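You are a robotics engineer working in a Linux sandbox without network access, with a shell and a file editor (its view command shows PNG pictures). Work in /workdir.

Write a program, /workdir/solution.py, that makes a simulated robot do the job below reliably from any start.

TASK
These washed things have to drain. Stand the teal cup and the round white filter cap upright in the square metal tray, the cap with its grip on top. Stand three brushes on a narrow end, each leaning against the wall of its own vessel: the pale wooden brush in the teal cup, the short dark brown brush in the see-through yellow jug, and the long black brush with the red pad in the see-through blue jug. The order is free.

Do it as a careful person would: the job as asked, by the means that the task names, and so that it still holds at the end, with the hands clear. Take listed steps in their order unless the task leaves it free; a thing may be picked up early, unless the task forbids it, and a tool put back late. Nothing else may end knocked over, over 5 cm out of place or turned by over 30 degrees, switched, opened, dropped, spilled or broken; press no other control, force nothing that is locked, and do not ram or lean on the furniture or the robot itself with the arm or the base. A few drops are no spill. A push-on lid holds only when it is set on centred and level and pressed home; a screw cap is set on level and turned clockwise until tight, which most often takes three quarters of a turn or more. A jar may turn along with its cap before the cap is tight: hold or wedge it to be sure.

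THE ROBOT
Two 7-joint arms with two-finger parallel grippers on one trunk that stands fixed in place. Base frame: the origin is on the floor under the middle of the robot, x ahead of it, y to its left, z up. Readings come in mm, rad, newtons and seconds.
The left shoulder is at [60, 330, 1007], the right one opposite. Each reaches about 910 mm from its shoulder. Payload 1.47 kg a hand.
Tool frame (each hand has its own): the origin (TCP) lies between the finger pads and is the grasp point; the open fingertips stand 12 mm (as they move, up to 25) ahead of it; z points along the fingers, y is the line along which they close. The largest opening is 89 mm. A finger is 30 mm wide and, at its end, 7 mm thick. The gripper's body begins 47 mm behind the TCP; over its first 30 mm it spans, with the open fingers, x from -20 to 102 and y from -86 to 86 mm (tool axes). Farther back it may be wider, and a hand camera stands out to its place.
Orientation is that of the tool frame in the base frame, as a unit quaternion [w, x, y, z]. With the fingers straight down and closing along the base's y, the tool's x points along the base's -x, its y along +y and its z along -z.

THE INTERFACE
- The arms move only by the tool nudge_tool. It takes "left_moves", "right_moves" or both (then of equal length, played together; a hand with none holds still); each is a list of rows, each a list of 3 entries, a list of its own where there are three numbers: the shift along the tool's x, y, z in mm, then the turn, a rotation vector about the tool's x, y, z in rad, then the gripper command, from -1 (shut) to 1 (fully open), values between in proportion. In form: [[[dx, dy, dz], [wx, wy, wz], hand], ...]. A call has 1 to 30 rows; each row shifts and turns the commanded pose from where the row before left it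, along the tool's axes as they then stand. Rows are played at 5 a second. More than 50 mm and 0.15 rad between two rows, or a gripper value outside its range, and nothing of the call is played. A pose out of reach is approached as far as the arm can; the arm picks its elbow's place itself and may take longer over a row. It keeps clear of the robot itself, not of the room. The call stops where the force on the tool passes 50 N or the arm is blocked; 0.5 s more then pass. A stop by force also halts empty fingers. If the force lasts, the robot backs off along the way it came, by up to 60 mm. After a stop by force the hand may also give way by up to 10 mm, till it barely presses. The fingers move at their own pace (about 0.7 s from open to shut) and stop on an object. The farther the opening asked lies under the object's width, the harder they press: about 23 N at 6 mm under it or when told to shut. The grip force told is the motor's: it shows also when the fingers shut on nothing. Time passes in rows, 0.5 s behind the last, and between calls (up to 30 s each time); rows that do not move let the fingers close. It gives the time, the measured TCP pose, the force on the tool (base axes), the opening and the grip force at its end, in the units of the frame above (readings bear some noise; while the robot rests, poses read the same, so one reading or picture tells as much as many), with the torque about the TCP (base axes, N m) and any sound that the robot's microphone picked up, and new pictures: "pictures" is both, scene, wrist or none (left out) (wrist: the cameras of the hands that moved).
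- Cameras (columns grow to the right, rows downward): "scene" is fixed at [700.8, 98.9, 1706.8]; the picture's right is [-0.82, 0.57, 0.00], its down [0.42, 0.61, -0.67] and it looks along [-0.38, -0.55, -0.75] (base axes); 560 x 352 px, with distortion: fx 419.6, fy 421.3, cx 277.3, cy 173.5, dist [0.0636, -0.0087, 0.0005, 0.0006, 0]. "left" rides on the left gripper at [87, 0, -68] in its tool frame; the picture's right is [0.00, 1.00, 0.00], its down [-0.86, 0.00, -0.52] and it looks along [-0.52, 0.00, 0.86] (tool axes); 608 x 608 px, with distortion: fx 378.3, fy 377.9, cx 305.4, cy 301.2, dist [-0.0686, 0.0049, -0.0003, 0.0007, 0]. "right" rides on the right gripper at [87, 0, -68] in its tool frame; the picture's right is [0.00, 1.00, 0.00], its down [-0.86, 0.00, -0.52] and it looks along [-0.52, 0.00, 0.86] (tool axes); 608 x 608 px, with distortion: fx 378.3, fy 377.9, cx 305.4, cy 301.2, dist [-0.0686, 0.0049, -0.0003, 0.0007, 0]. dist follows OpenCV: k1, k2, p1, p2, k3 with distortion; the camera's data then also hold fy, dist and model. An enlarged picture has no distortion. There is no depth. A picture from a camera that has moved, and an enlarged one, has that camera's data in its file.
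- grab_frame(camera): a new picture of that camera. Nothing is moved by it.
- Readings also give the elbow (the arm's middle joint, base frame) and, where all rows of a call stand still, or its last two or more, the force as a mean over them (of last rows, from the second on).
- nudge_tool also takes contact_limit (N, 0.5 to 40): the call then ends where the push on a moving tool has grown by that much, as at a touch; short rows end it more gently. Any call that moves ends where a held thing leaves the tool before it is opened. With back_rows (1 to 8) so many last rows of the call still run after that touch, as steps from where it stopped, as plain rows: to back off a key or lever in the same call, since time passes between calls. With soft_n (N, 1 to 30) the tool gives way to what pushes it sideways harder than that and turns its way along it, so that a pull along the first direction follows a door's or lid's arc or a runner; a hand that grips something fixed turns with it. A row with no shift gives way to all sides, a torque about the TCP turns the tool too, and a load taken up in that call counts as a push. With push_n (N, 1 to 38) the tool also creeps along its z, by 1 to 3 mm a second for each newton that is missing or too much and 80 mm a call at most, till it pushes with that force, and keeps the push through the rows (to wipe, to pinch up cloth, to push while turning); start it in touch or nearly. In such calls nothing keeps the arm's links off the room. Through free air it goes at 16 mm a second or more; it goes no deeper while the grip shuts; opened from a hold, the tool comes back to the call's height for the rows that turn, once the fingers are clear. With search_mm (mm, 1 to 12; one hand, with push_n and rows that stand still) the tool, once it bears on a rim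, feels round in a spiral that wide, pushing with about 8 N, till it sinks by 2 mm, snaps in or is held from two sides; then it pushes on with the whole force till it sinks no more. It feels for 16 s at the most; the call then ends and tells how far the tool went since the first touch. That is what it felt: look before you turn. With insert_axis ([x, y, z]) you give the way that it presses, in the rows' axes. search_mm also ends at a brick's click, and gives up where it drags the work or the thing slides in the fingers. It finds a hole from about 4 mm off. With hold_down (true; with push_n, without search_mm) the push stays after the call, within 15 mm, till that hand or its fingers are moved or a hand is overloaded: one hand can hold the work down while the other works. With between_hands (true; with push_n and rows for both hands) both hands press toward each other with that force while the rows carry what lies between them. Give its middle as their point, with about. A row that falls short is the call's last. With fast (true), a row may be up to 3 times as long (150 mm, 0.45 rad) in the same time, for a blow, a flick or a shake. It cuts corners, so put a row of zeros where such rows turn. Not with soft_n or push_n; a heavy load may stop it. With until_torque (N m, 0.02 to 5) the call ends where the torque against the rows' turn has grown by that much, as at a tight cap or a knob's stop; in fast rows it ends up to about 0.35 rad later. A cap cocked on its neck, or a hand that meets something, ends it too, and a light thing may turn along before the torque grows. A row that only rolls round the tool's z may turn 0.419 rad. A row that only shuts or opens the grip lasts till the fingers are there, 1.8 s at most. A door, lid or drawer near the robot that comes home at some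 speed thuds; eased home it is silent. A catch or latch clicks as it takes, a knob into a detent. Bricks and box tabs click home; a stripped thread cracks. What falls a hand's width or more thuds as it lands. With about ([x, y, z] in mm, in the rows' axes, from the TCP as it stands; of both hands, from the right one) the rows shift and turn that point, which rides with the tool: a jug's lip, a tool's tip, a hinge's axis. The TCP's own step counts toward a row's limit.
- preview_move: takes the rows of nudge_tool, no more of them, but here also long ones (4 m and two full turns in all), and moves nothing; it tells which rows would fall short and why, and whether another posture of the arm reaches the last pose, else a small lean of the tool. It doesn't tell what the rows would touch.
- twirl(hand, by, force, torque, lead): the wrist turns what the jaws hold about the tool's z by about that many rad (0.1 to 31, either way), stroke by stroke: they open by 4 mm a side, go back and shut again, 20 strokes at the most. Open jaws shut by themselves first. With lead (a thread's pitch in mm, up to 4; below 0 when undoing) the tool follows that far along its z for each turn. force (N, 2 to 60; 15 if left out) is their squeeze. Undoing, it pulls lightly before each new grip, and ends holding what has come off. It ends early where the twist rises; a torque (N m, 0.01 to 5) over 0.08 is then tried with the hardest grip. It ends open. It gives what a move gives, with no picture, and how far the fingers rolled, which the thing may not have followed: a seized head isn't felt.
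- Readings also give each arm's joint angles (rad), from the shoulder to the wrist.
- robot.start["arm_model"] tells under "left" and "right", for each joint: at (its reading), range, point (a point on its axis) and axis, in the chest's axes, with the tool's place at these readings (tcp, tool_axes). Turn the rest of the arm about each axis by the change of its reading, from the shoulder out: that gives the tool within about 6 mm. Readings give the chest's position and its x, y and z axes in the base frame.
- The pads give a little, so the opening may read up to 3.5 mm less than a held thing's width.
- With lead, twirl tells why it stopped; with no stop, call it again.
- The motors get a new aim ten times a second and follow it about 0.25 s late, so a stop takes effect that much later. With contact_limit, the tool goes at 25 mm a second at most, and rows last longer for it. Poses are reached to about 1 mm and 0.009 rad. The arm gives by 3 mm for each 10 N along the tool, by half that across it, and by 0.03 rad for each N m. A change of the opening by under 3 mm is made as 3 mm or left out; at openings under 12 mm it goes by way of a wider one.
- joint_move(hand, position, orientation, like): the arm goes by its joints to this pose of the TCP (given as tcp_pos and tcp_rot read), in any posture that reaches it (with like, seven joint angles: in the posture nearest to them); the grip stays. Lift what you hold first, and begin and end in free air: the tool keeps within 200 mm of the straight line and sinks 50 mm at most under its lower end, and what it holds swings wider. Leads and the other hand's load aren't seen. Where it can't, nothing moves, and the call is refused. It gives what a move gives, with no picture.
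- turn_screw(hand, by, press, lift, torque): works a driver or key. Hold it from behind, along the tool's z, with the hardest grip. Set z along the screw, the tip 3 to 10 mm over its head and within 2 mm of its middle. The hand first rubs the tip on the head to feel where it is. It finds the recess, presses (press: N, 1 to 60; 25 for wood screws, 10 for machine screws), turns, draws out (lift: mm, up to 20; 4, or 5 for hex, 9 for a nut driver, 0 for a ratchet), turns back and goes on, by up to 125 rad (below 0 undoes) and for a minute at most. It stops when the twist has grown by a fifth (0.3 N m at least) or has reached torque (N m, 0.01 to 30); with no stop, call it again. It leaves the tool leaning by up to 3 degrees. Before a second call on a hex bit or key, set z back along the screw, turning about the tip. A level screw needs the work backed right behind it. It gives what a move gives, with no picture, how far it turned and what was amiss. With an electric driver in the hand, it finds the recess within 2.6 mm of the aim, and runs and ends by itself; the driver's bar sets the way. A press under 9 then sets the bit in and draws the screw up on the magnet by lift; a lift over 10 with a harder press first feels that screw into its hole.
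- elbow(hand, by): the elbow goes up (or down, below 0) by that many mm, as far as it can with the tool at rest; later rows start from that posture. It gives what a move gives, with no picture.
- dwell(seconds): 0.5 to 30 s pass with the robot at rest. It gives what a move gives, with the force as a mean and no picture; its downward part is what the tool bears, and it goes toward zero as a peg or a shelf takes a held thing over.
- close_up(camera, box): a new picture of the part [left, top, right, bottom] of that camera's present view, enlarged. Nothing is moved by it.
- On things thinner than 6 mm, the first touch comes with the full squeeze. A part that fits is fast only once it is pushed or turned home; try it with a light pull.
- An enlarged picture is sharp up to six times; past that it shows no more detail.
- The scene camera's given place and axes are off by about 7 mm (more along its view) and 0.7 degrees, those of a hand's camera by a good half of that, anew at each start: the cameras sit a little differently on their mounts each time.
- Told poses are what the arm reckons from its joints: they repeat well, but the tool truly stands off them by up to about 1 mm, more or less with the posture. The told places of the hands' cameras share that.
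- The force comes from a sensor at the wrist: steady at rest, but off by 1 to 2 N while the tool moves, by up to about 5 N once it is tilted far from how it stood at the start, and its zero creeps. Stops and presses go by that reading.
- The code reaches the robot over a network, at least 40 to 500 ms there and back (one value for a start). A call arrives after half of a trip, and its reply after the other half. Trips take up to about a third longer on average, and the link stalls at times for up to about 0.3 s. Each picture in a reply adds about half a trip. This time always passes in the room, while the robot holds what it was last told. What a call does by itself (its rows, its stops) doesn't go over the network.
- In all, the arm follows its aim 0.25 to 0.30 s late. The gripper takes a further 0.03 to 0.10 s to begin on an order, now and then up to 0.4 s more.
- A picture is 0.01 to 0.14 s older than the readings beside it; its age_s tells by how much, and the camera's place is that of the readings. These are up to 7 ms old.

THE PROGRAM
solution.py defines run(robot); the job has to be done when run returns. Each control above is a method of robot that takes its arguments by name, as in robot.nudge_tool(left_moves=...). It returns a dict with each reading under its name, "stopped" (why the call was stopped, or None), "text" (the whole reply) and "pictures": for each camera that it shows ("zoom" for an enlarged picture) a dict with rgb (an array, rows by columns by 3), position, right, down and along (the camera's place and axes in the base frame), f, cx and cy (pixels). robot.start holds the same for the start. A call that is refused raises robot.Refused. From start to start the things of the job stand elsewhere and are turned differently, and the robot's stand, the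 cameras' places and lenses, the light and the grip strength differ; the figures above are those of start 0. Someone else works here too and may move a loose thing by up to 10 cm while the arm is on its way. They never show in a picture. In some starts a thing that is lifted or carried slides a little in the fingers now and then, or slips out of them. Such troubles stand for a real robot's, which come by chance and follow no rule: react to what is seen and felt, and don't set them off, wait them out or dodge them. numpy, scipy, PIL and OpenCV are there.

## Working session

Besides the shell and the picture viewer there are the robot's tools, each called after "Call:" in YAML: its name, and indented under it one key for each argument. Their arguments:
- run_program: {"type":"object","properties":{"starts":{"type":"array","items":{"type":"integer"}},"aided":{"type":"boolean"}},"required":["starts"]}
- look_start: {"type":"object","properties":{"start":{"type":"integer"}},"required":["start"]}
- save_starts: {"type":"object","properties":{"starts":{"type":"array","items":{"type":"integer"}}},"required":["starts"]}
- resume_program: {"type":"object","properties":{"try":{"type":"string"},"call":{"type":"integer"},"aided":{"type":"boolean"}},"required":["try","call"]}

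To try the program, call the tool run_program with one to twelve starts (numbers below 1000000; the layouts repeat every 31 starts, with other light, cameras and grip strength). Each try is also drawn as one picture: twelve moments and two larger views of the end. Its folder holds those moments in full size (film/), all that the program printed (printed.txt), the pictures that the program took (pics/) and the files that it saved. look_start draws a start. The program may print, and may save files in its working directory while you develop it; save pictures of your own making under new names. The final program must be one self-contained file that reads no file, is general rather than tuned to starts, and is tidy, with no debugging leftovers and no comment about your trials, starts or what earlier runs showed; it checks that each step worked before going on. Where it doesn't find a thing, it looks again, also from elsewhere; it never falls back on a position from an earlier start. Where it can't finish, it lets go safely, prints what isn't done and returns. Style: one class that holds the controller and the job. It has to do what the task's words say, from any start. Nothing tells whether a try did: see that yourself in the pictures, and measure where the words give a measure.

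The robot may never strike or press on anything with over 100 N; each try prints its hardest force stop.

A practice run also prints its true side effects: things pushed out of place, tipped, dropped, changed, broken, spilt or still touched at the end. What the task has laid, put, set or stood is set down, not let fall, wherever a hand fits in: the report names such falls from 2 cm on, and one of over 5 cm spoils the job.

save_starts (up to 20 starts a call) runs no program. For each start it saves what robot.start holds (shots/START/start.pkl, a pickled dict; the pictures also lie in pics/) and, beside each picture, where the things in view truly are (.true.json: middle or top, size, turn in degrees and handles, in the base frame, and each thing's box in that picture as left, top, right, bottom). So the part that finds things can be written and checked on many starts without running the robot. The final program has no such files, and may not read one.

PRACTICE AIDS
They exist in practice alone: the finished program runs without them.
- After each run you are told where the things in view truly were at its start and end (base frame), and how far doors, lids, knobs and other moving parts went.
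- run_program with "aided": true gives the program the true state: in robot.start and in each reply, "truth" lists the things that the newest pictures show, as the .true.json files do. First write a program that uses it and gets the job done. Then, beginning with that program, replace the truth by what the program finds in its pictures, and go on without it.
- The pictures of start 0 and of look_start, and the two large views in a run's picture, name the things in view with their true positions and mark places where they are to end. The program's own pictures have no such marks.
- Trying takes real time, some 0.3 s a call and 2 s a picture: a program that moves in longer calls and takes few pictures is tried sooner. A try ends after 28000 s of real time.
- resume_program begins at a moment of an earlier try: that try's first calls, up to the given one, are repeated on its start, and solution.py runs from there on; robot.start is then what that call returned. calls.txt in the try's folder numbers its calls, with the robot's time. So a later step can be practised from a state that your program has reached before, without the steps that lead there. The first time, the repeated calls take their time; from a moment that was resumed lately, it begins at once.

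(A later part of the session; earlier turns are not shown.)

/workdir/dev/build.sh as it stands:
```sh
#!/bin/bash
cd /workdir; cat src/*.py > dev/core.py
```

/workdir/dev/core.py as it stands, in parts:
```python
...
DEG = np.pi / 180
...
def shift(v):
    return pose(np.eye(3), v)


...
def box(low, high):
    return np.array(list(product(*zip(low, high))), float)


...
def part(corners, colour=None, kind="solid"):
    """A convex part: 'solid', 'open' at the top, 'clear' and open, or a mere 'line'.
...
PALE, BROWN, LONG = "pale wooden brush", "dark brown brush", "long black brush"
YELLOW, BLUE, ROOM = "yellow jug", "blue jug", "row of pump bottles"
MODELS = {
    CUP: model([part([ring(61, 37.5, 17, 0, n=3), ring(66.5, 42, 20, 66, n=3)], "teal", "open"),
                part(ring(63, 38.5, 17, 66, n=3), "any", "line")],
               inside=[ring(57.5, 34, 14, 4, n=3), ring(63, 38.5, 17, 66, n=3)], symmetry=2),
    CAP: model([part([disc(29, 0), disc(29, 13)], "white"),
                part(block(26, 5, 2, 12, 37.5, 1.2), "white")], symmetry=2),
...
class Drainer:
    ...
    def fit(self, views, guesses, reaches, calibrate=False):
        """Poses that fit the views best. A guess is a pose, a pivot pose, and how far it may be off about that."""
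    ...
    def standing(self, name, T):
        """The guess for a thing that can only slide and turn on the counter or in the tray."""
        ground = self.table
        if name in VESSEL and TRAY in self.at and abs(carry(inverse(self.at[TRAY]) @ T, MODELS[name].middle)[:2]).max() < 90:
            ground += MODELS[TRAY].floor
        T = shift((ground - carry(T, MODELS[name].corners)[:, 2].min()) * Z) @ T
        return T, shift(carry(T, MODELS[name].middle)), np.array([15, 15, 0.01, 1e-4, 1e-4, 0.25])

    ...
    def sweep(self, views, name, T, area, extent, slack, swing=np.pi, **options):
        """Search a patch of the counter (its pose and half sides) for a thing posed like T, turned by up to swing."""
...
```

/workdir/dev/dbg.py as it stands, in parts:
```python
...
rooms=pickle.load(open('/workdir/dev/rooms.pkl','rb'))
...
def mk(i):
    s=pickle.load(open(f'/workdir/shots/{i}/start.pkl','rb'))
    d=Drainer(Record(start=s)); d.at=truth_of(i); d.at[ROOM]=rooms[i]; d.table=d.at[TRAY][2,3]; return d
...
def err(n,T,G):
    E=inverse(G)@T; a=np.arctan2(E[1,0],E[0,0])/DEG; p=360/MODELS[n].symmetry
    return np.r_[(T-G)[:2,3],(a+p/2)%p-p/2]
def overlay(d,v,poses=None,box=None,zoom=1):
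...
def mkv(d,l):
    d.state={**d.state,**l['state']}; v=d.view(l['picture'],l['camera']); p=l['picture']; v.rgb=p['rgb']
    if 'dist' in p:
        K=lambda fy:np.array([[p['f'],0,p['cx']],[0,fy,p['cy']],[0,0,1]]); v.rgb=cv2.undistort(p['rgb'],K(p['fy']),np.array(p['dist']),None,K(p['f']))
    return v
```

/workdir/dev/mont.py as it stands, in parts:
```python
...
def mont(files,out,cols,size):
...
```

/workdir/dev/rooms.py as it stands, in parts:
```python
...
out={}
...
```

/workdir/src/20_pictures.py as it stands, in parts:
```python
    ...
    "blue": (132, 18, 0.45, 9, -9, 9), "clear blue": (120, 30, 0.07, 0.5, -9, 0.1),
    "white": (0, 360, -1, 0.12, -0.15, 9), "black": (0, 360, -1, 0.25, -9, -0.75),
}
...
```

```bash
cd /workdir && cat src/40_see.py src/50_plan.py
```

```text
    # ------------------------------------------------------------- looking

    def view(self, picture, camera):
        """A picture made ready for matching, with the robot's arms masked out."""
        view = make_view(picture, camera, self.casts[camera])
        for hand in HANDS:
            balls, (centres, radii) = hand_balls(self.width(hand)), self.arm_balls(hand, self.joints(hand))
            centres = carry(inverse(self.eye(view)), np.vstack([carry(self.tool(hand), balls[:, :3]), centres[0]]))
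            for centre, radius in zip(centres, np.r_[balls[:, 3], radii] + 2):
                if centre[2] > max(1.2 * radius, 0.55 * np.linalg.norm(centre)):
                    size = view.f * radius * np.linalg.norm(centre) / centre[2] ** 2
                    cv2.circle(view.free, project(view, centre).round().astype(int), int(size) + 2, 0, -1)
        return view

    def eye(self, view):
        return view.told @ twist(self.mounts[view.camera])

    def snap(self, camera):
        return self.view(self.robot.grab_frame(camera=camera)["pictures"][camera], camera)

    def zoom(self, target, radius):
        """The scene camera's enlarged views (one or none) of a ball round target."""
        scene = self.scene
        middle = carry(inverse(self.eye(scene)), target)
        size, half = np.array(scene.free.shape[::-1]), scene.f * radius / middle[2] * np.array([1.6, 1])
        low, high = (np.clip(project(scene, middle) + side * half, 0, size).astype(int) for side in (-1, 1))
        if min(high - low) < 30:
            return []
        reply = self.robot.close_up(camera="scene", box=[*low.tolist(), *high.tolist()])
        return [self.view(reply["pictures"]["zoom"], "scene")]

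    def viewpoints(self, hand, target, distance, swing=0, dip=65):
        """Tool poses and postures from which a hand's camera sees target, the best first."""
        way = target - self.arms[hand].shoulder
        options = np.array(list(product(range(-75, 76, 25), (45, 55, 65, 75, 85), (1, 1.2))))
        tools = []
        for turned, dipped, farther in options:
            heading = turn(Z, np.arctan2(way[1], way[0]) + turned * DEG) @ turn(Y, dipped * DEG)
            camera = frame(-heading[:3, 2], heading[:3, 0], target - farther * distance * heading[:3, 0])
            tools.append(camera @ inverse(self.arms[hand].eye))
        tools, tree = np.array(tools), self.obstacles()
        q, ok = self.postures(hand, tools)
        room = np.minimum(self.hand_room(tree, tools, OPEN), self.arm_room(tree, hand, q))
        cost = 1.5 * self.strain(q) + abs(options - [swing, dip, 1]) @ [0.02, 0.04, 2]
        ok &= (room > 2.5) & (self.strain(q) < 2.5)
        return [(tools[k], q[k]) for k in np.argsort(cost) if ok[k]]

    # ------------------------------------------------------------ matching

    def visible(self, view, eye, name, poses):
        """The outline of a thing, less what the robot and the things at these poses hide."""
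        back = inverse(eye)
        points, normals, parts = outline(MODELS[name], back @ poses[name], 6 if name == ROOM else 3)
        keep = sample(view.free, project(view, points)[None])[0] > 0 if len(points) else np.zeros(0, bool)
        for other, T in poses.items():
            if keep.any():
                keep[keep] = ~hidden(MODELS[other], back @ T, points[keep])
        return points[keep], normals[keep], parts[keep]

    def match(self, views, name, T):
        """How well a thing at T fits the views, from 0 to 1; little seen counts as a poor fit."""
        total, count = 0, 25
        for view in views:
            seen = self.visible(view, self.eye(view), name, {**self.at, name: T})
            if len(seen[0]) > 5:
                offsets, likeness, scale = edge_offsets(view, MODELS[name], *seen, 3)
                total += (likeness * np.exp(-0.5 * (offsets / (1 + scale)) ** 2)).sum()
                count += len(offsets)
        return total / count

    @staticmethod
    def differ(name, A, B):
        """How far the farthest point of a thing moves between two poses, its symmetry aside."""
        thing = MODELS[name]
        turned = np.array([B @ turn(Z, 2 * np.pi * k / thing.symmetry) for k in range(thing.symmetry)])
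        return np.linalg.norm(carry(turned, thing.corners) - carry(A, thing.corners), axis=2).max(1).min()

    def fit(self, views, guesses, reaches, calibrate=False):
        """Poses that fit the views best. A guess is a pose, a pivot pose, and how far it may be off about that."""
        cameras, names = list(self.mounts), list(guesses)
        mounts = np.array([self.mounts[camera] for camera in cameras])
        spread = np.concatenate([*(MOUNT_ERROR[c] * (1 if calibrate else 0.1) for c in cameras),
                                 [10 if calibrate else 0.01], *(guesses[name][2] for name in names)])
        expected, x = np.zeros((2, len(spread)))
        if calibrate:
            expected[:18] = -mounts.ravel()

        def posed():
            return {name: shift(x[18] * Z) @ pivot @ twist(step) @ inverse(pivot) @ T
                    for (name, (T, pivot, _)), step in zip(guesses.items(), x[19:].reshape(-1, 6))}

        for reach in reaches:
            poses, rows = {**self.at, **posed()}, []
            for view, (n, name) in product(views, enumerate(names)):
                c, pivot = cameras.index(view.camera), guesses[name][1]
                eye = view.told @ twist(mounts[c] + x[6 * c:6 * c + 6])
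                points, normals, parts = self.visible(view, eye, name, poses)
                if len(points) < 6:
                    continue
                offsets, likeness, scale = edge_offsets(view, MODELS[name], points, normals, parts, reach)
                pull = view.f / points[:, 2:] * np.c_[normals, -(normals * points[:, :2]).sum(1) / points[:, 2]]
                to_pivot, own = inverse(pivot) @ eye, slice(19 + 6 * n, 25 + 6 * n)
                turned = pull @ to_pivot[:3, :3].T
                J = np.zeros((len(points), len(x)))
                J[:, 6 * c:6 * c + 6] = np.c_[-pull, np.cross(pull, points)]
                J[:, 18] = pull @ eye[2, :3]
                J[:, own] = np.c_[turned, np.cross(carry(to_pivot, points) - x[own][:3], turned)]
                noise = (0.6 + 0.35 * scale) * (3 if name == ROOM else 1)
                rows.append(np.c_[J / noise, offsets / noise, likeness, np.full(len(J), max(reach * scale / noise, 3))])
            if not rows:
                break
            rows, step = np.vstack(rows), np.zeros(len(x))
            J, (offsets, likeness, width) = rows[:, :-3], rows[:, -3:].T
            for share in (1, 0.6, 0.4):
                weights = 0.2 * likeness / (1 + ((offsets - J @ step) / (share * width)) ** 2) ** 2
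                step = np.linalg.solve(J.T @ (J * weights[:, None]) + np.diag(spread ** -2.0),
                                       J.T @ (weights * offsets) + (expected - x) / spread ** 2)
            x += step
        if calibrate:
            self.mounts = dict(zip(cameras, mounts + x[:18].reshape(3, 6)))
            self.table += x[18]
        return posed()

    def standing(self, name, T):
        """The guess for a thing that can only slide and turn on the counter or in the tray."""
        ground = self.table
        if name in VESSEL and TRAY in self.at and abs(carry(inverse(self.at[TRAY]) @ T, MODELS[name].middle)[:2]).max() < 90:
            ground += MODELS[TRAY].floor
        T = shift((ground - carry(T, MODELS[name].corners)[:, 2].min()) * Z) @ T
        return T, shift(carry(T, MODELS[name].middle)), np.array([15, 15, 0.01, 1e-4, 1e-4, 0.25])

    @staticmethod
    def loose(name, T):
        """The guess for a thing that may also have tilted."""
        return T, shift(carry(T, MODELS[name].middle)), np.array([10, 10, 3, 0.15, 0.15, 0.2])

    def resting(self, name, T):
        return self.standing(name, T) if T[2, 2] > 0.995 else self.loose(name, T)

    def search(self, views, name, poses, shifts, slack, guess, count=4, also=()):
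        """The match and pose of the best fit that starts from one of the poses moved by one of the shifts."""
        backs = [inverse(self.eye(view)) for view in views]
        support, shown = np.sum([vote(view, MODELS[name], back @ poses, shifts @ back[:3, :3].T, slack)
                                 for view, back in zip(views, backs)], axis=0)
        starts = list(also)
        for k, s in zip(*np.unravel_index(np.argsort(-support / (shown + 0.6), axis=None)[:300], shown.shape)):
            T = shift(shifts[s]) @ poses[k]
            if len(starts) < count and all(self.differ(name, T, other) > 2.5 * slack for other in starts):
                starts.append(T)
        fits = [self.fit(views, {name: guess(name, T)}, (1.5 * slack, slack, 0.6 * slack, 2.5))[name] for T in starts]
        return max(((self.match(views, name, T), T) for T in fits), key=lambda pair: pair[0])

    def sweep(self, views, name, T, area, extent, slack, swing=np.pi, **options):
        """Search a patch of the counter (its pose and half sides) for a thing posed like T, turned by up to swing."""
        thing = MODELS[name]
        tiles = np.ceil(np.array(extent) / (6 * slack + 50))
        half = extent / tiles
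        centres = [[(2 * i + 1) * half[0] - extent[0], (2 * j + 1) * half[1] - extent[1], 0]
                   for i, j in np.ndindex(*tiles.astype(int))]
        swing = min(swing, np.pi / (thing.symmetry if abs(T[2, 2]) > 0.99 else 1))
        n = int(swing * min(thing.radius, 150) / (2 * slack)) + 1
        T = shift(-carry(T, thing.middle) * [1, 1, 0]) @ T
        poses = np.array([shift(place * [1, 1, 0]) @ turn(Z, heading) @ T
                          for place in carry(area, np.array(centres)) for heading in np.arange(-n, n + 1) * swing / (n + 0.5)])
        shifts = np.array(list(product(*(np.arange(0.75 * slack - h, h, 1.5 * slack) for h in half), [0])))
        return self.search(views, name, poses, shifts @ area[:3, :3].T, slack, self.resting, **options)
    # ------------------------------------------------------------ planning

    @staticmethod
    def grasps(name):
        """Ways to hold a thing: the tool's pose in the thing's frame, the width held, and a cost."""
        found = []

        def add(place, closing, down, tilts, width, reach, cost=0.0):
            """The fingertips' middle passes place by reach; tilts turn about the closing line."""
            for tilt, side, k in product(tilts, (1, -1), range(MODELS[name].symmetry)):
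                z = carry(turn(closing, tilt * DEG), down)
                beyond = reach(abs(tilt) * DEG) if callable(reach) else reach
                tool = frame(side * closing, z, place + z * (beyond - fingertip(width)))
                found.append(Record(tool=turn(Z, k * np.pi) @ tool, width=width, cost=cost + abs(tilt) / 200))

        if name == CUP:
            for normal, half, tilts, cost in ((Y, 39.5, range(-45, 46, 15), 0), (X, 64, range(-30, 31, 15), 0.8)):
                closing = unit(normal - 0.07 * Z)
                add(half * normal + 54 * Z, closing, -unit(Z + 0.07 * normal), tilts, 3.5, 15, cost)
        elif name == CAP:
            add(27 * Z, Y, -Z, range(-40, 41, 10), 10, lambda t: (10.5 - 16 * np.sin(t)) / np.cos(t))
        elif name == LONG:
            for (x, cost), down in product(((55, 0), (80, 0.3), (105, 1)), (-Z, Z)):
                add(np.array([x, 0, 8.5]) - 5 * down, Y, down, range(-45, 46, 15), 61.5 - 0.3 * x,
                    lambda t: (10 - 16 * np.sin(t)) / np.cos(t), cost)
        else:
            half = MODELS[name].points[:, 0].max()
            for inset, cost in ((4, 1.0), (10, 0.4), (15, 0), (22, 0)):
                add(np.array([half - inset, 0, 31]), Y, -Z, range(25, 66, 10), 36, 13, cost)
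        return found

    @staticmethod
    def play_in(name, T, direction):
        """How far a thing, posed by T in its vessel's frame, can shift back and forth in it."""
        vessel = MODELS[VESSEL[name]]
        points = carry(T, MODELS[name].points)
        points = points[points[:, 2] < vessel.rim]
        spare = -(points @ vessel.walls[:, :3].T + vessel.walls[:, 3]).max(0)
        rate = vessel.walls[:, :3] @ direction
        return (spare[rate < -0.3] / rate[rate < -0.3]).max(), (spare[rate > 0.3] / rate[rate > 0.3]).min()

    def seats(self, name):
        """Ways to put a thing in its vessel: its poses above, inside and at rest, and a cost."""
        return self.leaning_seats(name) if name in LEANS else self.tray_seats(name)

    def leaning_seats(self, name):
        vessel, thing, found = MODELS[VESSEL[name]], MODELS[name], []
        walls = ((Y, 180, 0), (X, 180, 0.7)) if VESSEL[name] == CUP else ((X, 15, 0),)
        for (toward, step, wall_cost), (side, lean, cost) in product(walls, LEANS[name]):
            rest = turn(np.cross(Z, toward), lean * DEG) @ frame(toward, Z, 0) @ frame(side, X, 0).T
            rest = shift((vessel.floor - carry(rest, thing.points)[:, 2].min()) * Z) @ rest
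            back, forth = self.play_in(name, rest, toward)
            if forth - back < 4:
                continue
            inside = shift(max((back + forth) / 2, forth - 8) * toward + 9 * Z) @ rest
            way = [shift((vessel.rim - vessel.floor + 13) * Z) @ inside, inside, shift((forth - 1) * toward) @ rest]
            for spin, k in product(range(0, 360, step), range(thing.symmetry)):
                found.append(Record(way=self.at[VESSEL[name]] @ turn(Z, spin * DEG) @ way @ turn(Z, k * np.pi),
                                    cost=cost + wall_cost))
        return found

    def tray_seats(self, name):
        tray, other, found = MODELS[TRAY], CAP if name == CUP else CUP, []
        corners = np.array([[x, y, 0] for x in (-56, 56) for y in (-56, 56)])

        def gap(cup, caps):
            """The widest gap between the cup and a cap at one of these places."""
            offsets = abs(carry(inverse(cup), caps))[:, :2] - [47, 22]
            return np.linalg.norm(np.maximum(offsets, 0), axis=1).max() - 20 - 29

        taken = inverse(self.at[TRAY]) @ self.at[other] if self.is_in(other) else None
        for x, y, spin in product(range(-56, 57, 14), range(-56, 57, 14), range(0, 360, 30 if name == CAP else 15)):
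            T = shift([x, y, tray.floor]) @ turn(Z, spin * DEG)
            spare = -(carry(T, MODELS[name].parts[0].corners) @ tray.walls[:, :3].T + tray.walls[:, 3]).max()
            rest, cost = self.at[TRAY] @ T, max(14 - spare, 0) / 10
            if name == CUP:
                beside = gap(T, corners) - 10 if taken is None else gap(T, taken[None, :3, 3])
                cost += min(np.linalg.norm((rest[:3, 3] - arm.shoulder)[:2]) for arm in self.arms.values()) / 70
            else:
                beside = max(abs(x), abs(y)) - 34 if taken is None else gap(taken, T[None, :3, 3])
            if min(spare, beside) > 7:
                found.append(Record(way=np.array([shift(up * Z) @ rest for up in (tray.rim + 22, 9, 0)]), cost=cost))
        return found

    def is_in(self, name):
        if name not in self.at or VESSEL[name] not in self.at:
            return False
        vessel = MODELS[VESSEL[name]]
        points = carry(inverse(self.at[VESSEL[name]]) @ self.at[name], MODELS[name].coarse)
        low = points[points[:, 2] < vessel.floor + 12]
        return len(low) > 0 and (low @ vessel.walls[:, :3].T + vessel.walls[:, 3]).max() < 8

    def judge(self, hand, tools, room):
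        """Postures along each row of tool poses and the row's cost, given the gripper's room on it."""
        tree = self.obstacles()
        q, ok = self.postures(hand, tools[:, 0])
        chain = [q]
        for k in range(1, tools.shape[1]):
            q, reached = self.solve(hand, tools[:, k], q)
            ok &= reached
            chain.append(q)
        chain = np.stack(chain, 1)
        room = np.minimum(room, self.arm_room(tree, hand, chain.reshape(-1, 7)).reshape(len(q), -1).min(1))
        cost = self.strain(chain).max(1) + 0.3 * abs(np.diff(chain, axis=1)).max(2).sum(1)
        cost += 2.5 * np.maximum(1 - room, 0) + 0.5 * np.maximum(3 - room, 0)
        return chain, np.where(ok & (room > 0.15), cost, np.inf)

    def takings(self, name, hand):
        """The grasps by which a hand can take a thing as it lies."""
        everything, others, found = self.obstacles(), self.obstacles(without=[name]), []
        for grasp in self.grasps(name):
            tool = self.at[name] @ grasp.tool
            if tool[2, 2] > -0.2 or self.reach_left(hand, tool) < 5:
                continue
            options = []
            for spare, rise in product((26, 16), (0, 1)):
                back = unit(rise * Z - tool[:3, 2])
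                tools = np.array([shift(back * d) @ tool for d in (75, 55, 40, 28, 18, 9, 0)])
                opening = grasp.width + spare
                room = self.hand_room(everything, tools, opening).min()
                options.append((min(room, 3) + spare / 15 - 0.1 * rise, room, opening, tools[0]))
            _, room, opening, before = max(options, key=lambda option: option[0])
            if room > 0.15 and self.hand_room(others, tool, grasp.width) > 0.15:
                found.append(Record(hand=hand, grasp=grasp, opening=opening, room=room,
                                    tools=np.array([before, tool, shift(45 * Z) @ tool])))
        if found:
            chains, costs = self.judge(hand, np.array([t.tools for t in found]), np.array([t.room for t in found]))
            for taking, chain, cost in zip(found, chains, costs):
                taking.postures, taking.cost = chain, cost + taking.grasp.cost
        return [taking for taking in found if np.isfinite(taking.cost)]

    def placing(self, name, hand, holds, seats):
        """The best pair of a hold (tool in the thing's frame, width, posture, cost) and a seat."""
        if not holds or not seats:
            return None
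        ways = np.array([seat.way for seat in seats])
        tree, loose = self.obstacles(without=[name]), self.obstacles(without=[name, VESSEL[name]])
        sweep = np.array([[way[0], shift((way[0] - way[1])[:3, 3] / 2) @ way[1], way[1], way[2]] for way in ways])
        free = np.minimum(*(self.load_room(loose, name, shift(30 * Z) @ sweep[:, 2:]).min(1),
                            self.load_room(loose, name, sweep[:, :2]).min(1)))
        seat_cost = np.array([seat.cost for seat in seats]) + np.where(free > 0.6, 0.5 * np.maximum(3 - free, 0), np.inf)
        tools = sweep[None] @ np.array([hold.tool for hold in holds])[:, None, None]
        reach = self.reach_left(hand, tools).min(2)
        base = np.array([hold.cost for hold in holds])[:, None] + seat_cost
        low = (tools[:, :, 3, 2, 3] < self.at[VESSEL[name]][2, 3] + MODELS[VESSEL[name]].rim - 25) & (name in LEANS)
        guess = np.where((reach < 4) | low | (tools[:, :, 3, 2, 2] > 0.3), np.inf, base + np.maximum(45 - reach, 0) / 20)
        order = np.argsort(guess, axis=None)[:min(np.isfinite(guess).sum(), 900)]
        best = None
        for first in range(0, len(order), 150):
            pairs = np.transpose(np.unravel_index(order[first:first + 150], guess.shape))
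            if best and best.cost < guess[tuple(pairs[0])] + 1:
                break
            rows, rooms, kept = [], [], []
            for h, s in pairs:
                hold, way = holds[h], tools[h, s]
                opening = hold.width + 9
                room = self.hand_room(tree, way[1:], hold.width).min()
                if room < 0.15:
                    continue
                backs = [unit(rise * Z - way[3, :3, 2]) for rise in (0, 1)]
                leaving = np.array([[shift(back * d) @ way[3] for d in (0, 10, 22, 36, 60)] for back in backs])
                away = self.hand_room(tree, leaving, opening).min(1)
                rooms.append(min(room, away.max() + 0.3))
                rows.append([way[0], way[2], way[3], leaving[away.argmax(), -1]])
                kept.append((h, s))
            if not kept:
                continue
            chains, costs = self.judge(hand, np.array(rows), np.array(rooms))
            for (h, s), row, chain, cost, room in zip(kept, rows, chains, costs, rooms):
                cost += base[h, s] + 0.08 * abs(chain[0] - holds[h].posture).sum()
                if np.isfinite(cost) and (best is None or cost < best.cost):
                    best = Record(hold=holds[h], seat=seats[s], tools=row, postures=chain, cost=cost, room=room)
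        return best

    def plan(self, name):
        """The best way to take a thing such that it can then be placed, or None."""
        seats, plans = self.seats(name), []
        for hand in HANDS:
            holds = [Record(tool=t.grasp.tool, width=t.grasp.width, posture=t.postures[-1], cost=t.cost, taking=t)
                     for t in self.takings(name, hand)]
            plans.append(self.placing(name, hand, holds, seats))
        return min(filter(None, plans), key=lambda plan: plan.cost, default=None)
```

```bash
cd /workdir && for f in dev/dbg.py dev/tsurvey.py dev/tcap.py dev/offplan.py dev/truthworld.py dev/exp1.py dev/exp4.py dev/mont.py solution.py; do echo "=== $f"; cat $f; done; ls runs/011_start0 runs/011_start0/pics; ls viz
```

```text
=== dev/dbg.py
import os; os.environ['OMP_NUM_THREADS']='1'; os.environ['OPENBLAS_NUM_THREADS']='1'
from truthworld import *
rooms=pickle.load(open('/workdir/dev/rooms.pkl','rb'))
np.set_printoptions(precision=2,suppress=True,linewidth=200)
def mk(i):
    s=pickle.load(open(f'/workdir/shots/{i}/start.pkl','rb'))
    d=Drainer(Record(start=s)); d.at=truth_of(i); d.at[ROOM]=rooms[i]; d.table=d.at[TRAY][2,3]; return d
from mont import mont
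import time,glob
def err(n,T,G):
    E=inverse(G)@T; a=np.arctan2(E[1,0],E[0,0])/DEG; p=360/MODELS[n].symmetry
    return np.r_[(T-G)[:2,3],(a+p/2)%p-p/2]
def overlay(d,v,poses=None,box=None,zoom=1):
    im=(255*(v.rgb[:,:,::-1]/255.)**.75).astype('u1').copy(); im[v.free==0]=im[v.free==0]//2+np.uint8([60,0,60]); poses=poses or d.at
    if zoom!=1: im=cv2.resize(im,None,fx=zoom,fy=zoom,interpolation=cv2.INTER_CUBIC)
    for n in poses:
        P,N,I=d.visible(v,d.eye(v),n,poses)
        if len(P)>5:
            o,l,sc=edge_offsets(v,MODELS[n],P,N,I,3); g=l*np.exp(-.5*(o/(1+sc))**2)
            for p,k in zip((project(v,P)+.5)*zoom-.5,g): cv2.circle(im,np.round(p*8).astype(int),8,(0,255,0) if k>.3 else (0,0,255),-1,cv2.LINE_AA,3)
    return im
def mkv(d,l):
    d.state={**d.state,**l['state']}; v=d.view(l['picture'],l['camera']); p=l['picture']; v.rgb=p['rgb']
    if 'dist' in p:
        K=lambda fy:np.array([[p['f'],0,p['cx']],[0,fy,p['cy']],[0,0,1]]); v.rgb=cv2.undistort(p['rgb'],K(p['fy']),np.array(p['dist']),None,K(p['f']))
    return v
=== dev/tsurvey.py
from dbg import *
THINGS=[n for n in MODELS if n!=ROOM]
def survey(i,verbose=True):
    d=mk(i); G=d.at; d.at={}; d.table=900; t0=time.time(); s0=d.state; up=shift(900*Z)
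    m,d.at[ROOM]=d.sweep([d.scene],ROOM,up,shift([750,0,0]),(450,950),22,swing=1.4)
    L=pickle.load(open(f'/workdir/runs/011_start{i}/survey.pkl','rb'))
    V=[mkv(d,l) for l in L[1:]]; W=[v for v in V if v.camera!='scene']
    S=[mkv(d,dict(state=s0,picture=s0['pictures'][h],camera=h)) for h in HANDS]
    ms={}; found={}; area=lambda:d.at[ROOM]@shift([-270,100,0])
    for n in THINGS:
        if n!=CAP: ms[n],found[n]=d.sweep(W,n,up,area(),(230,460),10,count=3)
    t1=time.time(); d.at.update(found)
    g=lambda:{n:d.standing(n,T) for n,T in d.at.items()}
    d.at=d.fit(W+S,g(),(12,8,5,3),True)
    d.at=d.fit(V+S,g(),(25,18,12,8,5,3,2,2),True); t2=time.time()
    ms[CAP],d.at[CAP]=d.sweep(V,CAP,shift(d.table*Z),area(),(230,460),5,count=6)
    print(i,f'{t1-t0:.0f}+{t2-t1:.0f}+{time.time()-t2:.0f}s dz {d.table-G[TRAY][2,3]+.3:.1f}',*[f"{n.split()[0][:4]} {ms[n]:.2f}/{d.match(V,n,d.at[n]):.2f}{np.abs(err(n,d.at[n],G[n])).max():5.1f}" for n in THINGS])
    return d,V,S,G
if __name__=='__main__':
    for i in map(int,sys.argv[1:]):
        d,V,S,G=survey(i); pickle.dump((d.at,d.mounts,d.table),open(f'/tmp/sv{i}.pkl','wb'))
=== dev/tcap.py
from dbg import *
for i in (0,1,5,10,12,15,18,22,24,27):
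    d=mk(i); G=d.at; d.at,d.mounts,d.table=pickle.load(open(f'/tmp/sv{i}.pkl','rb')); del d.at[CAP]
    V=[mkv(d,l) for l in pickle.load(open(f'/workdir/runs/011_start{i}/survey.pkl','rb'))[1:]]; out=[]
    for dark in map(float,sys.argv[1:]):
        COLOURS['white']=(0, 360, -1, 0.12, dark, 9)
        for v in V: v.colours={}
        for VV in (V,V[:3]):
            m,T=d.sweep(VV,CAP,shift(d.table*Z),d.at[ROOM]@shift([-270,100,0]),(230,460),5,count=2); out.append(f'{m:.2f} {abs(err(CAP,T,G[CAP])).max():5.1f}')
    print(i,*out,sep=' | ')
=== dev/offplan.py
import os; os.environ['OMP_NUM_THREADS']='1'; os.environ['OPENBLAS_NUM_THREADS']='1'
from truthworld import *
import time,sys
rooms=pickle.load(open('/workdir/dev/rooms.pkl','rb'))
def desc(p):
    t=p.hold.taking; zz=lambda T:f"{np.arccos(-T[2,2])/DEG:.0f}"
    return f"{t.hand[0]} c{p.cost:.1f} [rm{t.room:.1f} t{zz(t.tools[1])} | s{p.seat.cost if p.seat.cost<6 else 0:.1f} rm{p.room:.1f} t{zz(p.tools[2])} J4 {p.postures[:,3].min():.2f}]"
for i in map(int,sys.argv[1:]):
    s=pickle.load(open(f'/workdir/shots/{i}/start.pkl','rb'))
    d=Drainer(Record(start=s)); d.at=truth_of(i); d.at[ROOM]=rooms[i]; d.table=d.at[TRAY][2,3]; out=[]; t0=time.time()
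    for n in (CUP,CAP,PALE,BROWN,LONG):
        p=d.plan(n)
        out.append(n[:4]+' '+(desc(p) if p else 'NONE '+str([len(d.takings(n,h)) for h in HANDS])))
        if p: d.at[n]=p.seat.way[2]
    print(i,f'{time.time()-t0:.0f}s',*out,flush=True)
=== dev/truthworld.py
import sys; sys.path.insert(0,'/workdir/dev')
import json,pickle
from core import *
NAMES={'steam water cup':CUP,'pump filter':CAP,'steel tray':TRAY,'collar brush':PALE,'suede brush':BROWN,'clothes brush':LONG,'measuring jug':YELLOW,'catch jug':BLUE}
def tpose(t):
    n=NAMES[t['name']]; off={YELLOW:17,BLUE:17.5}.get(n,0)
    return shift([*t['centre'][:2],t['foot_top_z'][0]+0.3])@turn(Z,t['yaw']*DEG)@shift([-off,0,0])
def truth_of(i):
    T={}
    for c in ['scene','left','right']:
        for t in json.load(open(f'/workdir/shots/{i}/pics/000_{c}.true.json'))['things']:
            if t['name'] in NAMES: T[NAMES[t['name']]]=tpose(t)
    return T
=== dev/exp1.py
from truthworld import *
import time
rooms=pickle.load(open('/workdir/dev/rooms.pkl','rb'))
class Aided(Drainer):
    def truth(self,show=None):
        o=self.robot.grab_frame(camera='scene')
        for t in o['truth']:
            if t['name'] in NAMES:
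                n=NAMES[t['name']]
                if n==show or VESSEL.get(show)==n: print('   truth',{k:v for k,v in t.items() if k!='size'})
                if t['tilt']<3 and not(self.load and self.load.name==n): self.at[n]=tpose(t)
    def say(self,what,hand,stop=None):
        s=self.state; print(f"  {s['clock']:.1f} {what} stop={stop} p={s[hand+'_tcp_pos']} w={s[hand+'_gripper_width']} g={s[hand+'_grip_force']} F={s[hand+'_ft_force']} q={np.round(self.joints(hand),1)}")
    def snap(self,n):
        c=self.state0['pictures']['scene']; d=self.at[VESSEL[n]][:3,3]+70*Z-c['position']; z=d@c['along']
        cx,cy=c['cx']+c['f']*(d@c['right'])/z, c['cy']+c['f']*(d@c['down'])/z; h=c['f']*(190 if n==LONG else 130)/z
        self.robot.close_up(camera='scene',box=[int(max(0,cx-h*1.3)),int(max(0,cy-h*.8)),int(min(560,cx+h*1.3)),int(min(352,cy+h*.8))])
    def one(self,n):
        p=self.plan(n)
        if not p: print(n,'no plan'); return
        t=p.hold.taking; h=t.hand; print(n,h,round(p.cost,1),'tilts',np.round(np.arccos(-t.tools[1][2,2])/DEG),np.round(np.arccos(-p.tools[2][2,2])/DEG),'grasp',np.round(t.grasp.tool[:3,3]))
        for o in HANDS:
            if o!=h: self.park(o)
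        self.grip[h]=t.opening
        self.say('pre',h,self.travel(h,t.tools[0],t.postures[0])); print('     planned',np.round(t.tools[0][:3,3],1),np.round(t.postures[0],1))
        self.say('down',h,self.line(h,t.tools[1],step=12,still=2))
        self.set_grip(h,0); self.say('shut',h)
        self.load=Record(name=n,hand=h,pose=inverse(self.tool(h))@self.at.pop(n))
        self.say('lift',h,self.line(h,t.tools[2],step=15,still=3)); self.truth(n)
        self.say('above',h,self.travel(h,p.tools[0],p.postures[0])); self.truth(n); print('     planned',np.round(p.tools[0][:3,3],1),np.round(p.postures[0],1))
        self.robot.grab_frame(camera=h)
        self.say('in',h,self.line(h,p.tools[1],step=12,contact_limit=6))
        self.say('lean',h,self.line(h,shift(4*Z)@p.tools[2],step=5))
        self.say('floor',h,self.line(h,shift(-6*Z)@p.tools[2],step=1,contact_limit=3)); print('     dz',self.tool(h)[2,3]-p.tools[2][2,3]); self.truth(n); self.snap(n)
        self.set_grip(h,t.grasp.width+9); self.say('open',h); self.truth(n)
        self.at[n]=self.tool(h)@self.load.pose; self.load=None; keep=self.at[n]
        self.say('away',h,self.line(h,p.tools[3],step=10)); self.truth(n); self.robot.grab_frame(camera=h); self.snap(n)
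    def job(self,i):
        self.state0=self.state; self.truth(); self.at[ROOM]=rooms[i]; self.table=self.at[TRAY][2,3]
        for h in HANDS: self.park(h); self.say('park',h)
        for n in (CUP,CAP,PALE,BROWN,LONG): self.one(n)
        for h in HANDS: self.park(h)
        self.robot.dwell(seconds=10)
        for n in (CAP,PALE,BROWN,LONG): self.truth(n)
=== dev/exp4.py
from exp1 import *
class E4(Aided):
    def job(self,i):
        log=[]; c=self.state['pictures']['scene']
        def rec(o,cam):
            p=o['pictures']; log.append(dict(camera=cam,picture=p.get('zoom') or p[cam],state={k:v for k,v in self.state.items() if k not in('pictures','truth','arm_model')},truth=o.get('truth')))
        self.at=truth_of(i); self.at[ROOM]=rooms[i]; self.table=self.at[TRAY][2,3]
        for h in HANDS: self.park(h)
        rec(self.robot.grab_frame(camera='scene'),'scene')
        spots=[carry(self.room,np.array([-280,y,30.])) for y in (-150,100,350)]
        for t in spots:
            d=t-c['position']; z=d@c['along']; cx,cy=c['cx']+c['f']*(d@c['right'])/z, c['cy']+c['f']*(d@c['down'])/z; r=c['f']*190/z
            rec(self.robot.close_up(camera='scene',box=[int(max(0,cx-r*1.6)),int(max(0,cy-r)),int(min(560,cx+r*1.6)),int(min(352,cy+r))]),'scene')
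        for h in HANDS:
            for t,(swing,dip) in zip(spots,((25,55),(0,85),(-25,65))):
                if np.linalg.norm((t-self.arms[h].shoulder)[:2])<900:
                    v=self.viewpoints(h,t,420,swing,dip)
                    stop=self.travel(h,*v[0]); self.say('look',h,stop); print('     planned',np.round(v[0][1],1))
                    rec(self.robot.grab_frame(camera=h),h)
            self.park(h); self.say('parked',h)
        pickle.dump(log,open('survey.pkl','wb'))
=== dev/mont.py
import sys,cv2,numpy as np
def mont(files,out,cols,size):
    ims=[]
    for f in files:
        im=cv2.imread(f) if isinstance(f,str) else f
        sc=size/max(im.shape[:2]); im=cv2.resize(im,None,fx=sc,fy=sc,interpolation=cv2.INTER_AREA if sc<1 else cv2.INTER_CUBIC)
        if isinstance(f,str): cv2.putText(im,f.split('/')[-1][:-4],(4,16),0,0.5,(0,255,0),1)
        ims.append(im)
    H=max(i.shape[0] for i in ims); W=max(i.shape[1] for i in ims)
    ims=[cv2.copyMakeBorder(i,0,H-i.shape[0],0,W-i.shape[1],0) for i in ims]
    while len(ims)%cols: ims.append(np.zeros_like(ims[0]))
    cv2.imwrite(out,np.vstack([np.hstack(ims[i:i+cols]) for i in range(0,len(ims),cols)]))
if __name__=='__main__': mont(sys.argv[4:],sys.argv[1],int(sys.argv[2]),int(sys.argv[3]))
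=== solution.py
import sys; sys.path.insert(0,'/workdir/dev')
import os; os.environ['OMP_NUM_THREADS']='1'; os.environ['OPENBLAS_NUM_THREADS']='1'
from exp4 import *
def run(robot):
    sys.stdout=open('log.txt','w',buffering=1); E4(robot).job(int(os.getcwd().split('start')[-1]))
runs/011_start0:
calls.txt
film
film.png
log.txt
pics
printed.txt
solution.py
survey.pkl

runs/011_start0/pics:
000_left.json
000_left.png
000_right.json
000_right.png
000_scene.json
000_scene.png
004_scene.json
004_scene.png
005_zoom.json
005_zoom.png
006_zoom.json
006_zoom.png
007_zoom.json
007_zoom.png
009_left.json
009_left.png
013_right.json
013_right.png
016_right.json
016_right.png
018_right.json
018_right.png
a.png
b.png
m_a.png
scenes0.png
scenes12.png
scenes24.png
```

View /workdir/start0/pics/000_scene.png

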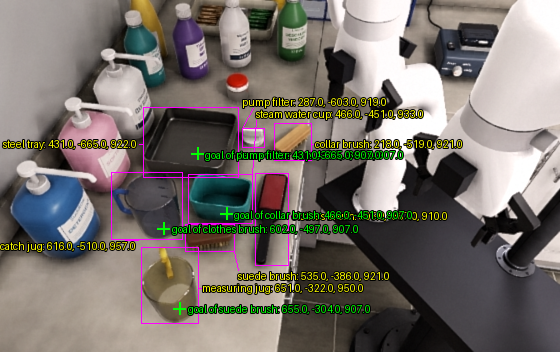

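```bash
cd /workdir && sed -i 's/"white": (0, 360, -1, 0.12, -0.15, 9)/"white": (0, 360, -1, 0.12, 0.2, 9)/' src/20_pictures.py && bash dev/build.sh && cat > dev/rooms2.py <<'E'
from dbg import *
R={}
for i in range(40):
    d=mk(i); G=dict(d.at); tb=d.table; d.at={}
    m,T=d.sweep([d.scene],ROOM,shift(tb*Z),shift([750,0,0]),(450,950),22,swing=1.4)
    d.at={**G,ROOM:T}
    fixed={n:(A,A,np.full(6,1e-4)) for n,A in G.items() if n!=ROOM}
    P=d.fit([d.scene],{**fixed,ROOM:d.standing(ROOM,T)},(25,18,12,8,5,3),True)
    R[i]=shift((tb-P[ROOM][2,3])*Z)@P[ROOM]
    print(i,round(m,2),np.round(R[i][:2,3]),round(np.arctan2(R[i][1,0],R[i][0,0])/DEG,1),np.round(err(LONG,R[i],rooms[i]),0),flush=True)
pickle.dump(R,open('/workdir/dev/rooms.pkl','wb'))
E
cd dev && time python rooms2.py | awk 'NR<=31' | paste - - 
```

```text
0 0.29 [ 656. -712.] -41.2 [ 5. 24.  1.]	1 0.37 [ 943. -206.] -2.5 [  2. -52.   2.]
2 0.31 [ 958. -204.] -2.4 [  9. -15.   1.]	3 0.27 [ 983. -227.] -2.8 [-7.  5. -0.]
4 0.36 [987. -93.] -0.4 [  2. -12.  -2.]	5 0.34 [1035.  -28.] 7.4 [-17. -15.   1.]
6 0.4 [ 944. -277.] -6.0 [ 0. -9. -0.]	7 0.39 [ 987. -160.] 0.0 [ 15. -45.   0.]
8 0.32 [ 961. -165.] 0.4 [ 4. 16.  0.]	9 0.35 [ 950. -119.] -0.5 [ 9.  3. -1.]
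10 0.36 [ 619. -790.] -44.1 [12.  6. -1.]	11 0.34 [957. -92.] 3.3 [ 5. -1.  2.]
12 0.33 [1030.  -39.] 8.0 [ 14. -22.   3.]	13 0.28 [ 925. -145.] -2.3 [-17. -39.   2.]
14 0.38 [977. -61.] 2.4 [-7. 16. -2.]	15 0.36 [726. 692.] 50.8 [-22.   3.  -2.]
16 0.32 [1014. -172.] -2.2 [-7.  3. -1.]	17 0.22 [ 961. -202.] 7.1 [18. 19. 16.]
18 0.28 [741. 580.] 45.4 [ -5. -35.   0.]	19 0.31 [ 926. -178.] -3.0 [11. 15. -0.]
20 0.34 [ 972. -166.] -2.3 [ -7. -17.   2.]	21 0.45 [935. -63.] 1.5 [-2. -8. -0.]
22 0.31 [ 922. -171.] -2.2 [-2. -1. -1.]	23 0.4 [ 947. -113.] 1.1 [ 14. -78.   1.]
24 0.41 [ 727. -670.] -39.0 [  4. -20.  -2.]	25 0.3 [ 980. -163.] 1.6 [-20.  27.   1.]
26 0.3 [957. -51.] 6.1 [-13.   9.  -3.]	27 0.35 [998. -79.] 4.7 [ 7. 10.  0.]
28 0.4 [1001. -228.] -5.7 [23. -1. -1.]	29 0.32 [ 940. -232.] -4.9 [-2.  6. -4.]
30 0.29 [ 945. -158.] -1.7 [ -5. -11.   2.]	
real	0m23.134s
user	0m22.730s
sys	0m0.209s
```

```bash
cd /workdir/dev && (python offplan.py $(seq 0 30) > /tmp/offplan.txt 2>&1 &) ; cat > /tmp/t.py <<'E'
import sys; sys.path.insert(0,'/workdir/dev')
from dbg import *
ims=[]
for i in (17,13):
    d=mk(i); v=mkv(d,dict(state=d.state,picture=d.state['pictures']['scene'],camera='scene'))
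    ims.append(overlay(d,v,zoom=1.5))
mont(ims,'/workdir/viz/a.png',1,840)
E
python /tmp/t.py
```

```text
(no output)
```

View /workdir/viz/a.png

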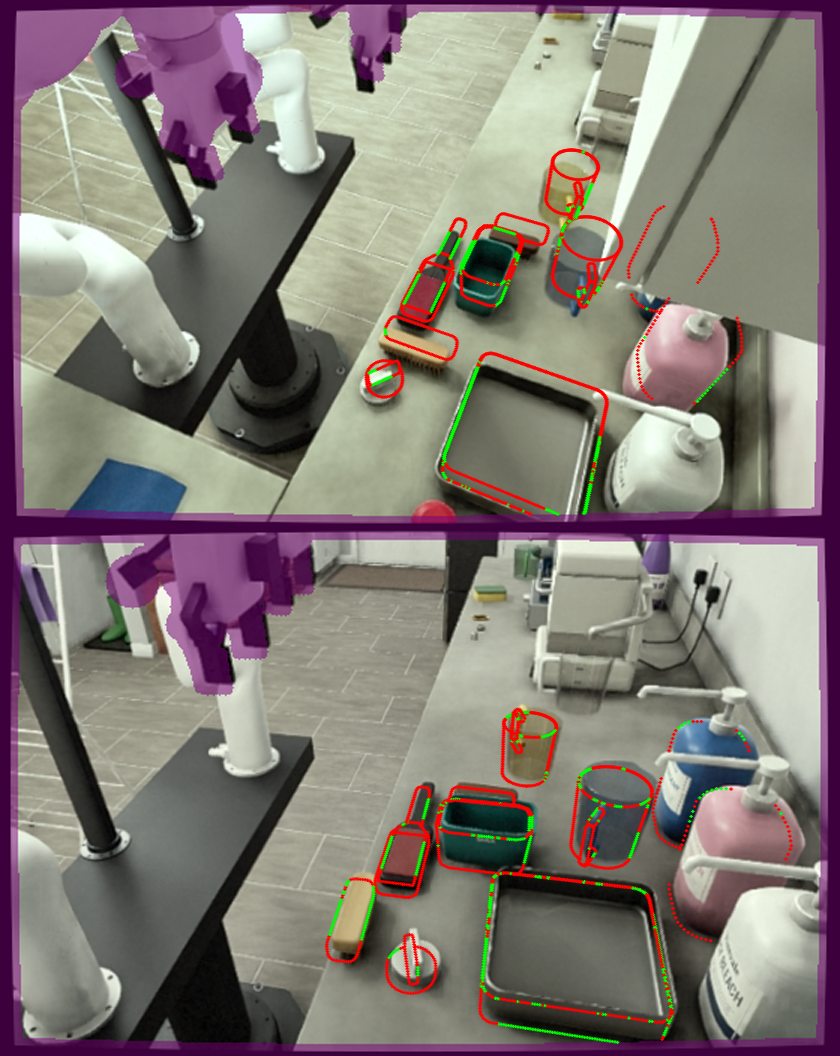

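```bash
cd /workdir/dev && cat rooms.py | head -30; cat > /tmp/t.py <<'E'
import sys; sys.path.insert(0,'/workdir/dev')
from dbg import *
import core
base=MODELS[ROOM].parts
def variant(white,edge):
    M=MODELS[ROOM]; parts=[Record(**vars(p)) for p in base]; parts[6].colour=white
    for y in edge: parts.append(part(box([-478.2,y,-0.2],[-477.8,y+150,0.2]),"any","line"))
    M.parts=parts
for i in range(40):
    d=mk(i); G=dict(d.at); tb=d.table; out=[]
    for white,edge in (("any",()),("white",()),("white",(-150,100,350))):
        variant(white,edge); d.at={}
        m,T=d.sweep([d.scene],ROOM,shift(900*Z),shift([750,0,0]),(450,950),22,swing=1.4)
        e=err(LONG,T,G[ROOM]); out.append(f'{m:.2f} {e[0]:4.0f}{e[1]:4.0f}{e[2]:5.1f}')
    print(i,*out,sep=' | ',flush=True)
E
python /tmp/t.py
```

```text
# room pose for each saved start from the blue/pink bottles in the scene picture (development aid)
from truthworld import *
import vis0
from scipy.optimize import minimize
out={}
for i in range(40):
    s=pickle.load(open(f'/workdir/shots/{i}/start.pkl','rb')); T=truth_of(i)
    V=vis0.mkview(s['pictures']['scene'],'scene'); L=V.L
    a=L[...,0]-L[...,1]; b=L[...,2]-L[...,1]; a-=np.median(a); b-=np.median(b)
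    blue=cv2.GaussianBlur(((a<-.3)&(b>.2)).astype('f4'),(0,0),2); pink=cv2.GaussianBlur(((a>.18)&(b>.0)&(L[...,0]>4.7)).astype('f4'),(0,0),2)
    P=skin(FURNITURE.parts[3].corners,25); Q=(P-[0,0,90])*1.25+[0,0,90]
    z=T[TRAY][2,3]; y0=np.arctan2(T[LONG][1,0],T[LONG][0,0])-np.pi/2
    def f(x):
        C=shift([x[0],x[1],z])@turn(Z,x[2]/200); r=0
        for m,dy in((blue,180),(pink,0)):
            Xc=carry(inverse(V.T0)@C,P+[0,dy,0]); uv=V.f*Xc[:,:2]/Xc[:,2:]+V.c
            k=np.zeros(m.shape,'u1'); cv2.fillConvexPoly(k,cv2.convexHull((uv*16).astype('i4')),255,cv2.LINE_AA,4); r+=((m-.3)*k/255).sum()
        return -r
    x0=np.r_[carry(shift(T[LONG][:3,3])@turn(Z,y0),np.array([420,-80,0.]))[:2],y0*200]
    x=minimize(f,x0,method='Nelder-Mead',options=dict(initial_simplex=x0+np.vstack([np.zeros(3),30*np.eye(3)]),xatol=.5,fatol=.5)).x
    C=out[i]=shift([x[0],x[1],z])@turn(Z,x[2]/200)
    if i%3==0: print(i,np.round([x[0],x[1],x[2]/200/DEG,y0/DEG]),' '.join(f"{n.split()[0][:4]}{np.round((inverse(C)@T[n])[:2,3]).astype(int)}" for n in MODELS))
pickle.dump(out,open('/workdir/dev/rooms.pkl','wb'))
0 | 0.34  -11 -33 -3.4 | 0.25    1 -22  0.6 | 0.34   -9  -8 -1.7
1 | 0.33   -5  21 -0.6 | 0.31   -5  22 -0.8 | 0.43  -14  12 -0.7
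2 | 0.40   -8   2  0.7 | 0.26   -5   3  1.7 | 0.49  -14   0 -0.3
3 | 0.33    3   1 -0.5 | 0.30    1   1 -1.1 | 0.38   -2   4 -0.5
4 | 0.41    6  11  2.5 | 0.32    2  11  0.7 | 0.40    0  11  0.5
5 | 0.44   20   8  0.9 | 0.29   24  10  2.4 | 0.46   12   3 -0.6
6 | 0.49   -3   1 -1.2 | 0.35    8   2  2.7 | 0.53   -2   1  0.3
7 | 0.39  -17  -9 -1.5 | 0.39  -17 -10 -1.5 | 0.30  -16  -9 -1.9
8 | 0.37   -7  -9 -1.1 | 0.31   -9  -8 -1.4 | 0.44   -9 -12 -0.2
9 | 0.42  -13   2 -0.3 | 0.35  -13   3 -0.5 | 0.60  -14   3 -0.2
10 | 0.43  -12  -2 -0.5 | 0.29  -12  -0 -1.0 | 0.41  -13 -10  1.0
11 | 0.44  -12 -14 -2.7 | 0.28  -13 -14 -3.1 | 0.31  -26 -23 -6.0
12 | 0.41  -13  -3 -0.8 | 0.28  -14  -3 -1.3 | 0.54 -220-577-76.4
13 | 0.32   17  29  1.4 | 0.32   11  13  0.7 | 0.30   17  32  2.4
14 | 0.40   -0 -10 -0.5 | 0.35   -1 -10 -0.9 | 0.42   -3  -9  0.4
15 | 0.40   16  -7 -0.7 | 0.34   14  -7 -1.0 | 0.40    6  -6 -1.3
16 | 0.35   -0   4 -2.3 | 0.24   -5   6 -3.5 | 0.29   -3   3 -0.1
17 | 0.30  -20 -27-12.1 | 0.24  -18 -28-10.6 | 0.78  384 259-19.2
18 | 0.40    6  13 -0.0 | 0.29    7  21  0.8 | 0.39    1  11  0.1
19 | 0.34  -14  -9 -1.2 | 0.31  -17  -4 -2.0 | 0.49  -19 -11 -0.8
20 | 0.38    8   4 -0.4 | 0.29    8   7 -0.3 | 0.38   -2   0 -1.5
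21 | 0.53    0   3  0.3 | 0.36    2   5 -0.4 | 0.40   -3   5  1.1
22 | 0.38    2   3  0.8 | 0.33    1   2  0.3 | 0.59   -2   4  0.8
23 | 0.41  -20  -7 -1.7 | 0.41  -20  -8 -1.8 | 0.42  -18  -6 -1.6
24 | 0.50   -2  23  0.9 | 0.37   -3  21  1.6 | 0.49   -2  21  0.9
25 | 0.36   22 -42 -3.8 | 0.27   22 -41 -3.7 | 0.25   -3 -26  2.0
26 | 0.41    8  -5  0.3 | 0.33    7  -1  0.1 | 0.35   -1  14 -0.4
27 | 0.43  -10  -6 -0.9 | 0.37  -10  -6 -1.0 | 0.51   -8  -7 -0.7
28 | 0.46  -27   7 -1.3 | 0.36  -26   8 -1.7 | 0.45  -26   8 -1.3
29 | 0.42   -8   1  0.1 | 0.29   -7   2 -0.6 | 0.38  -11   6 -0.5
30 | 0.39    8   2 -0.5 | 0.29    9  24 -1.0 | 0.51   -3  -2 -0.9
31 | 0.39    8  -2 -0.3 | 0.31    9  -2  0.1 | 0.53    8   2 -0.1
32 | 0.32    2 -14 -1.6 | 0.33   -1 -15 -2.1 | 0.52   -4 -11 -1.5
33 | 0.35    4  -9 -0.4 | 0.30    4  -8 -0.5 | 0.44    0  -5 -0.3
34 | 0.41    0 -12 -0.8 | 0.37    2 -18 -0.7 | 0.53    0 -15 -0.0
35 | 0.44   12 -17 -0.4 | 0.36   10 -14 -1.0 | 0.50    8 -12 -0.5
36 | 0.37    3  15 -0.8 | 0.30    2  16 -1.1 | 0.53    4   9 -0.5
37 | 0.42    6   4  1.2 | 0.31   12   6  2.6 | 0.52    1   5 -0.4
38 | 0.39    9   5 -2.1 | 0.34   10   5 -2.0 | 0.44    9   4 -1.9
39 | 0.40   -3  -0  0.3 | 0.32   -5   3 -0.3 | 0.53   -8  10  0.6
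```

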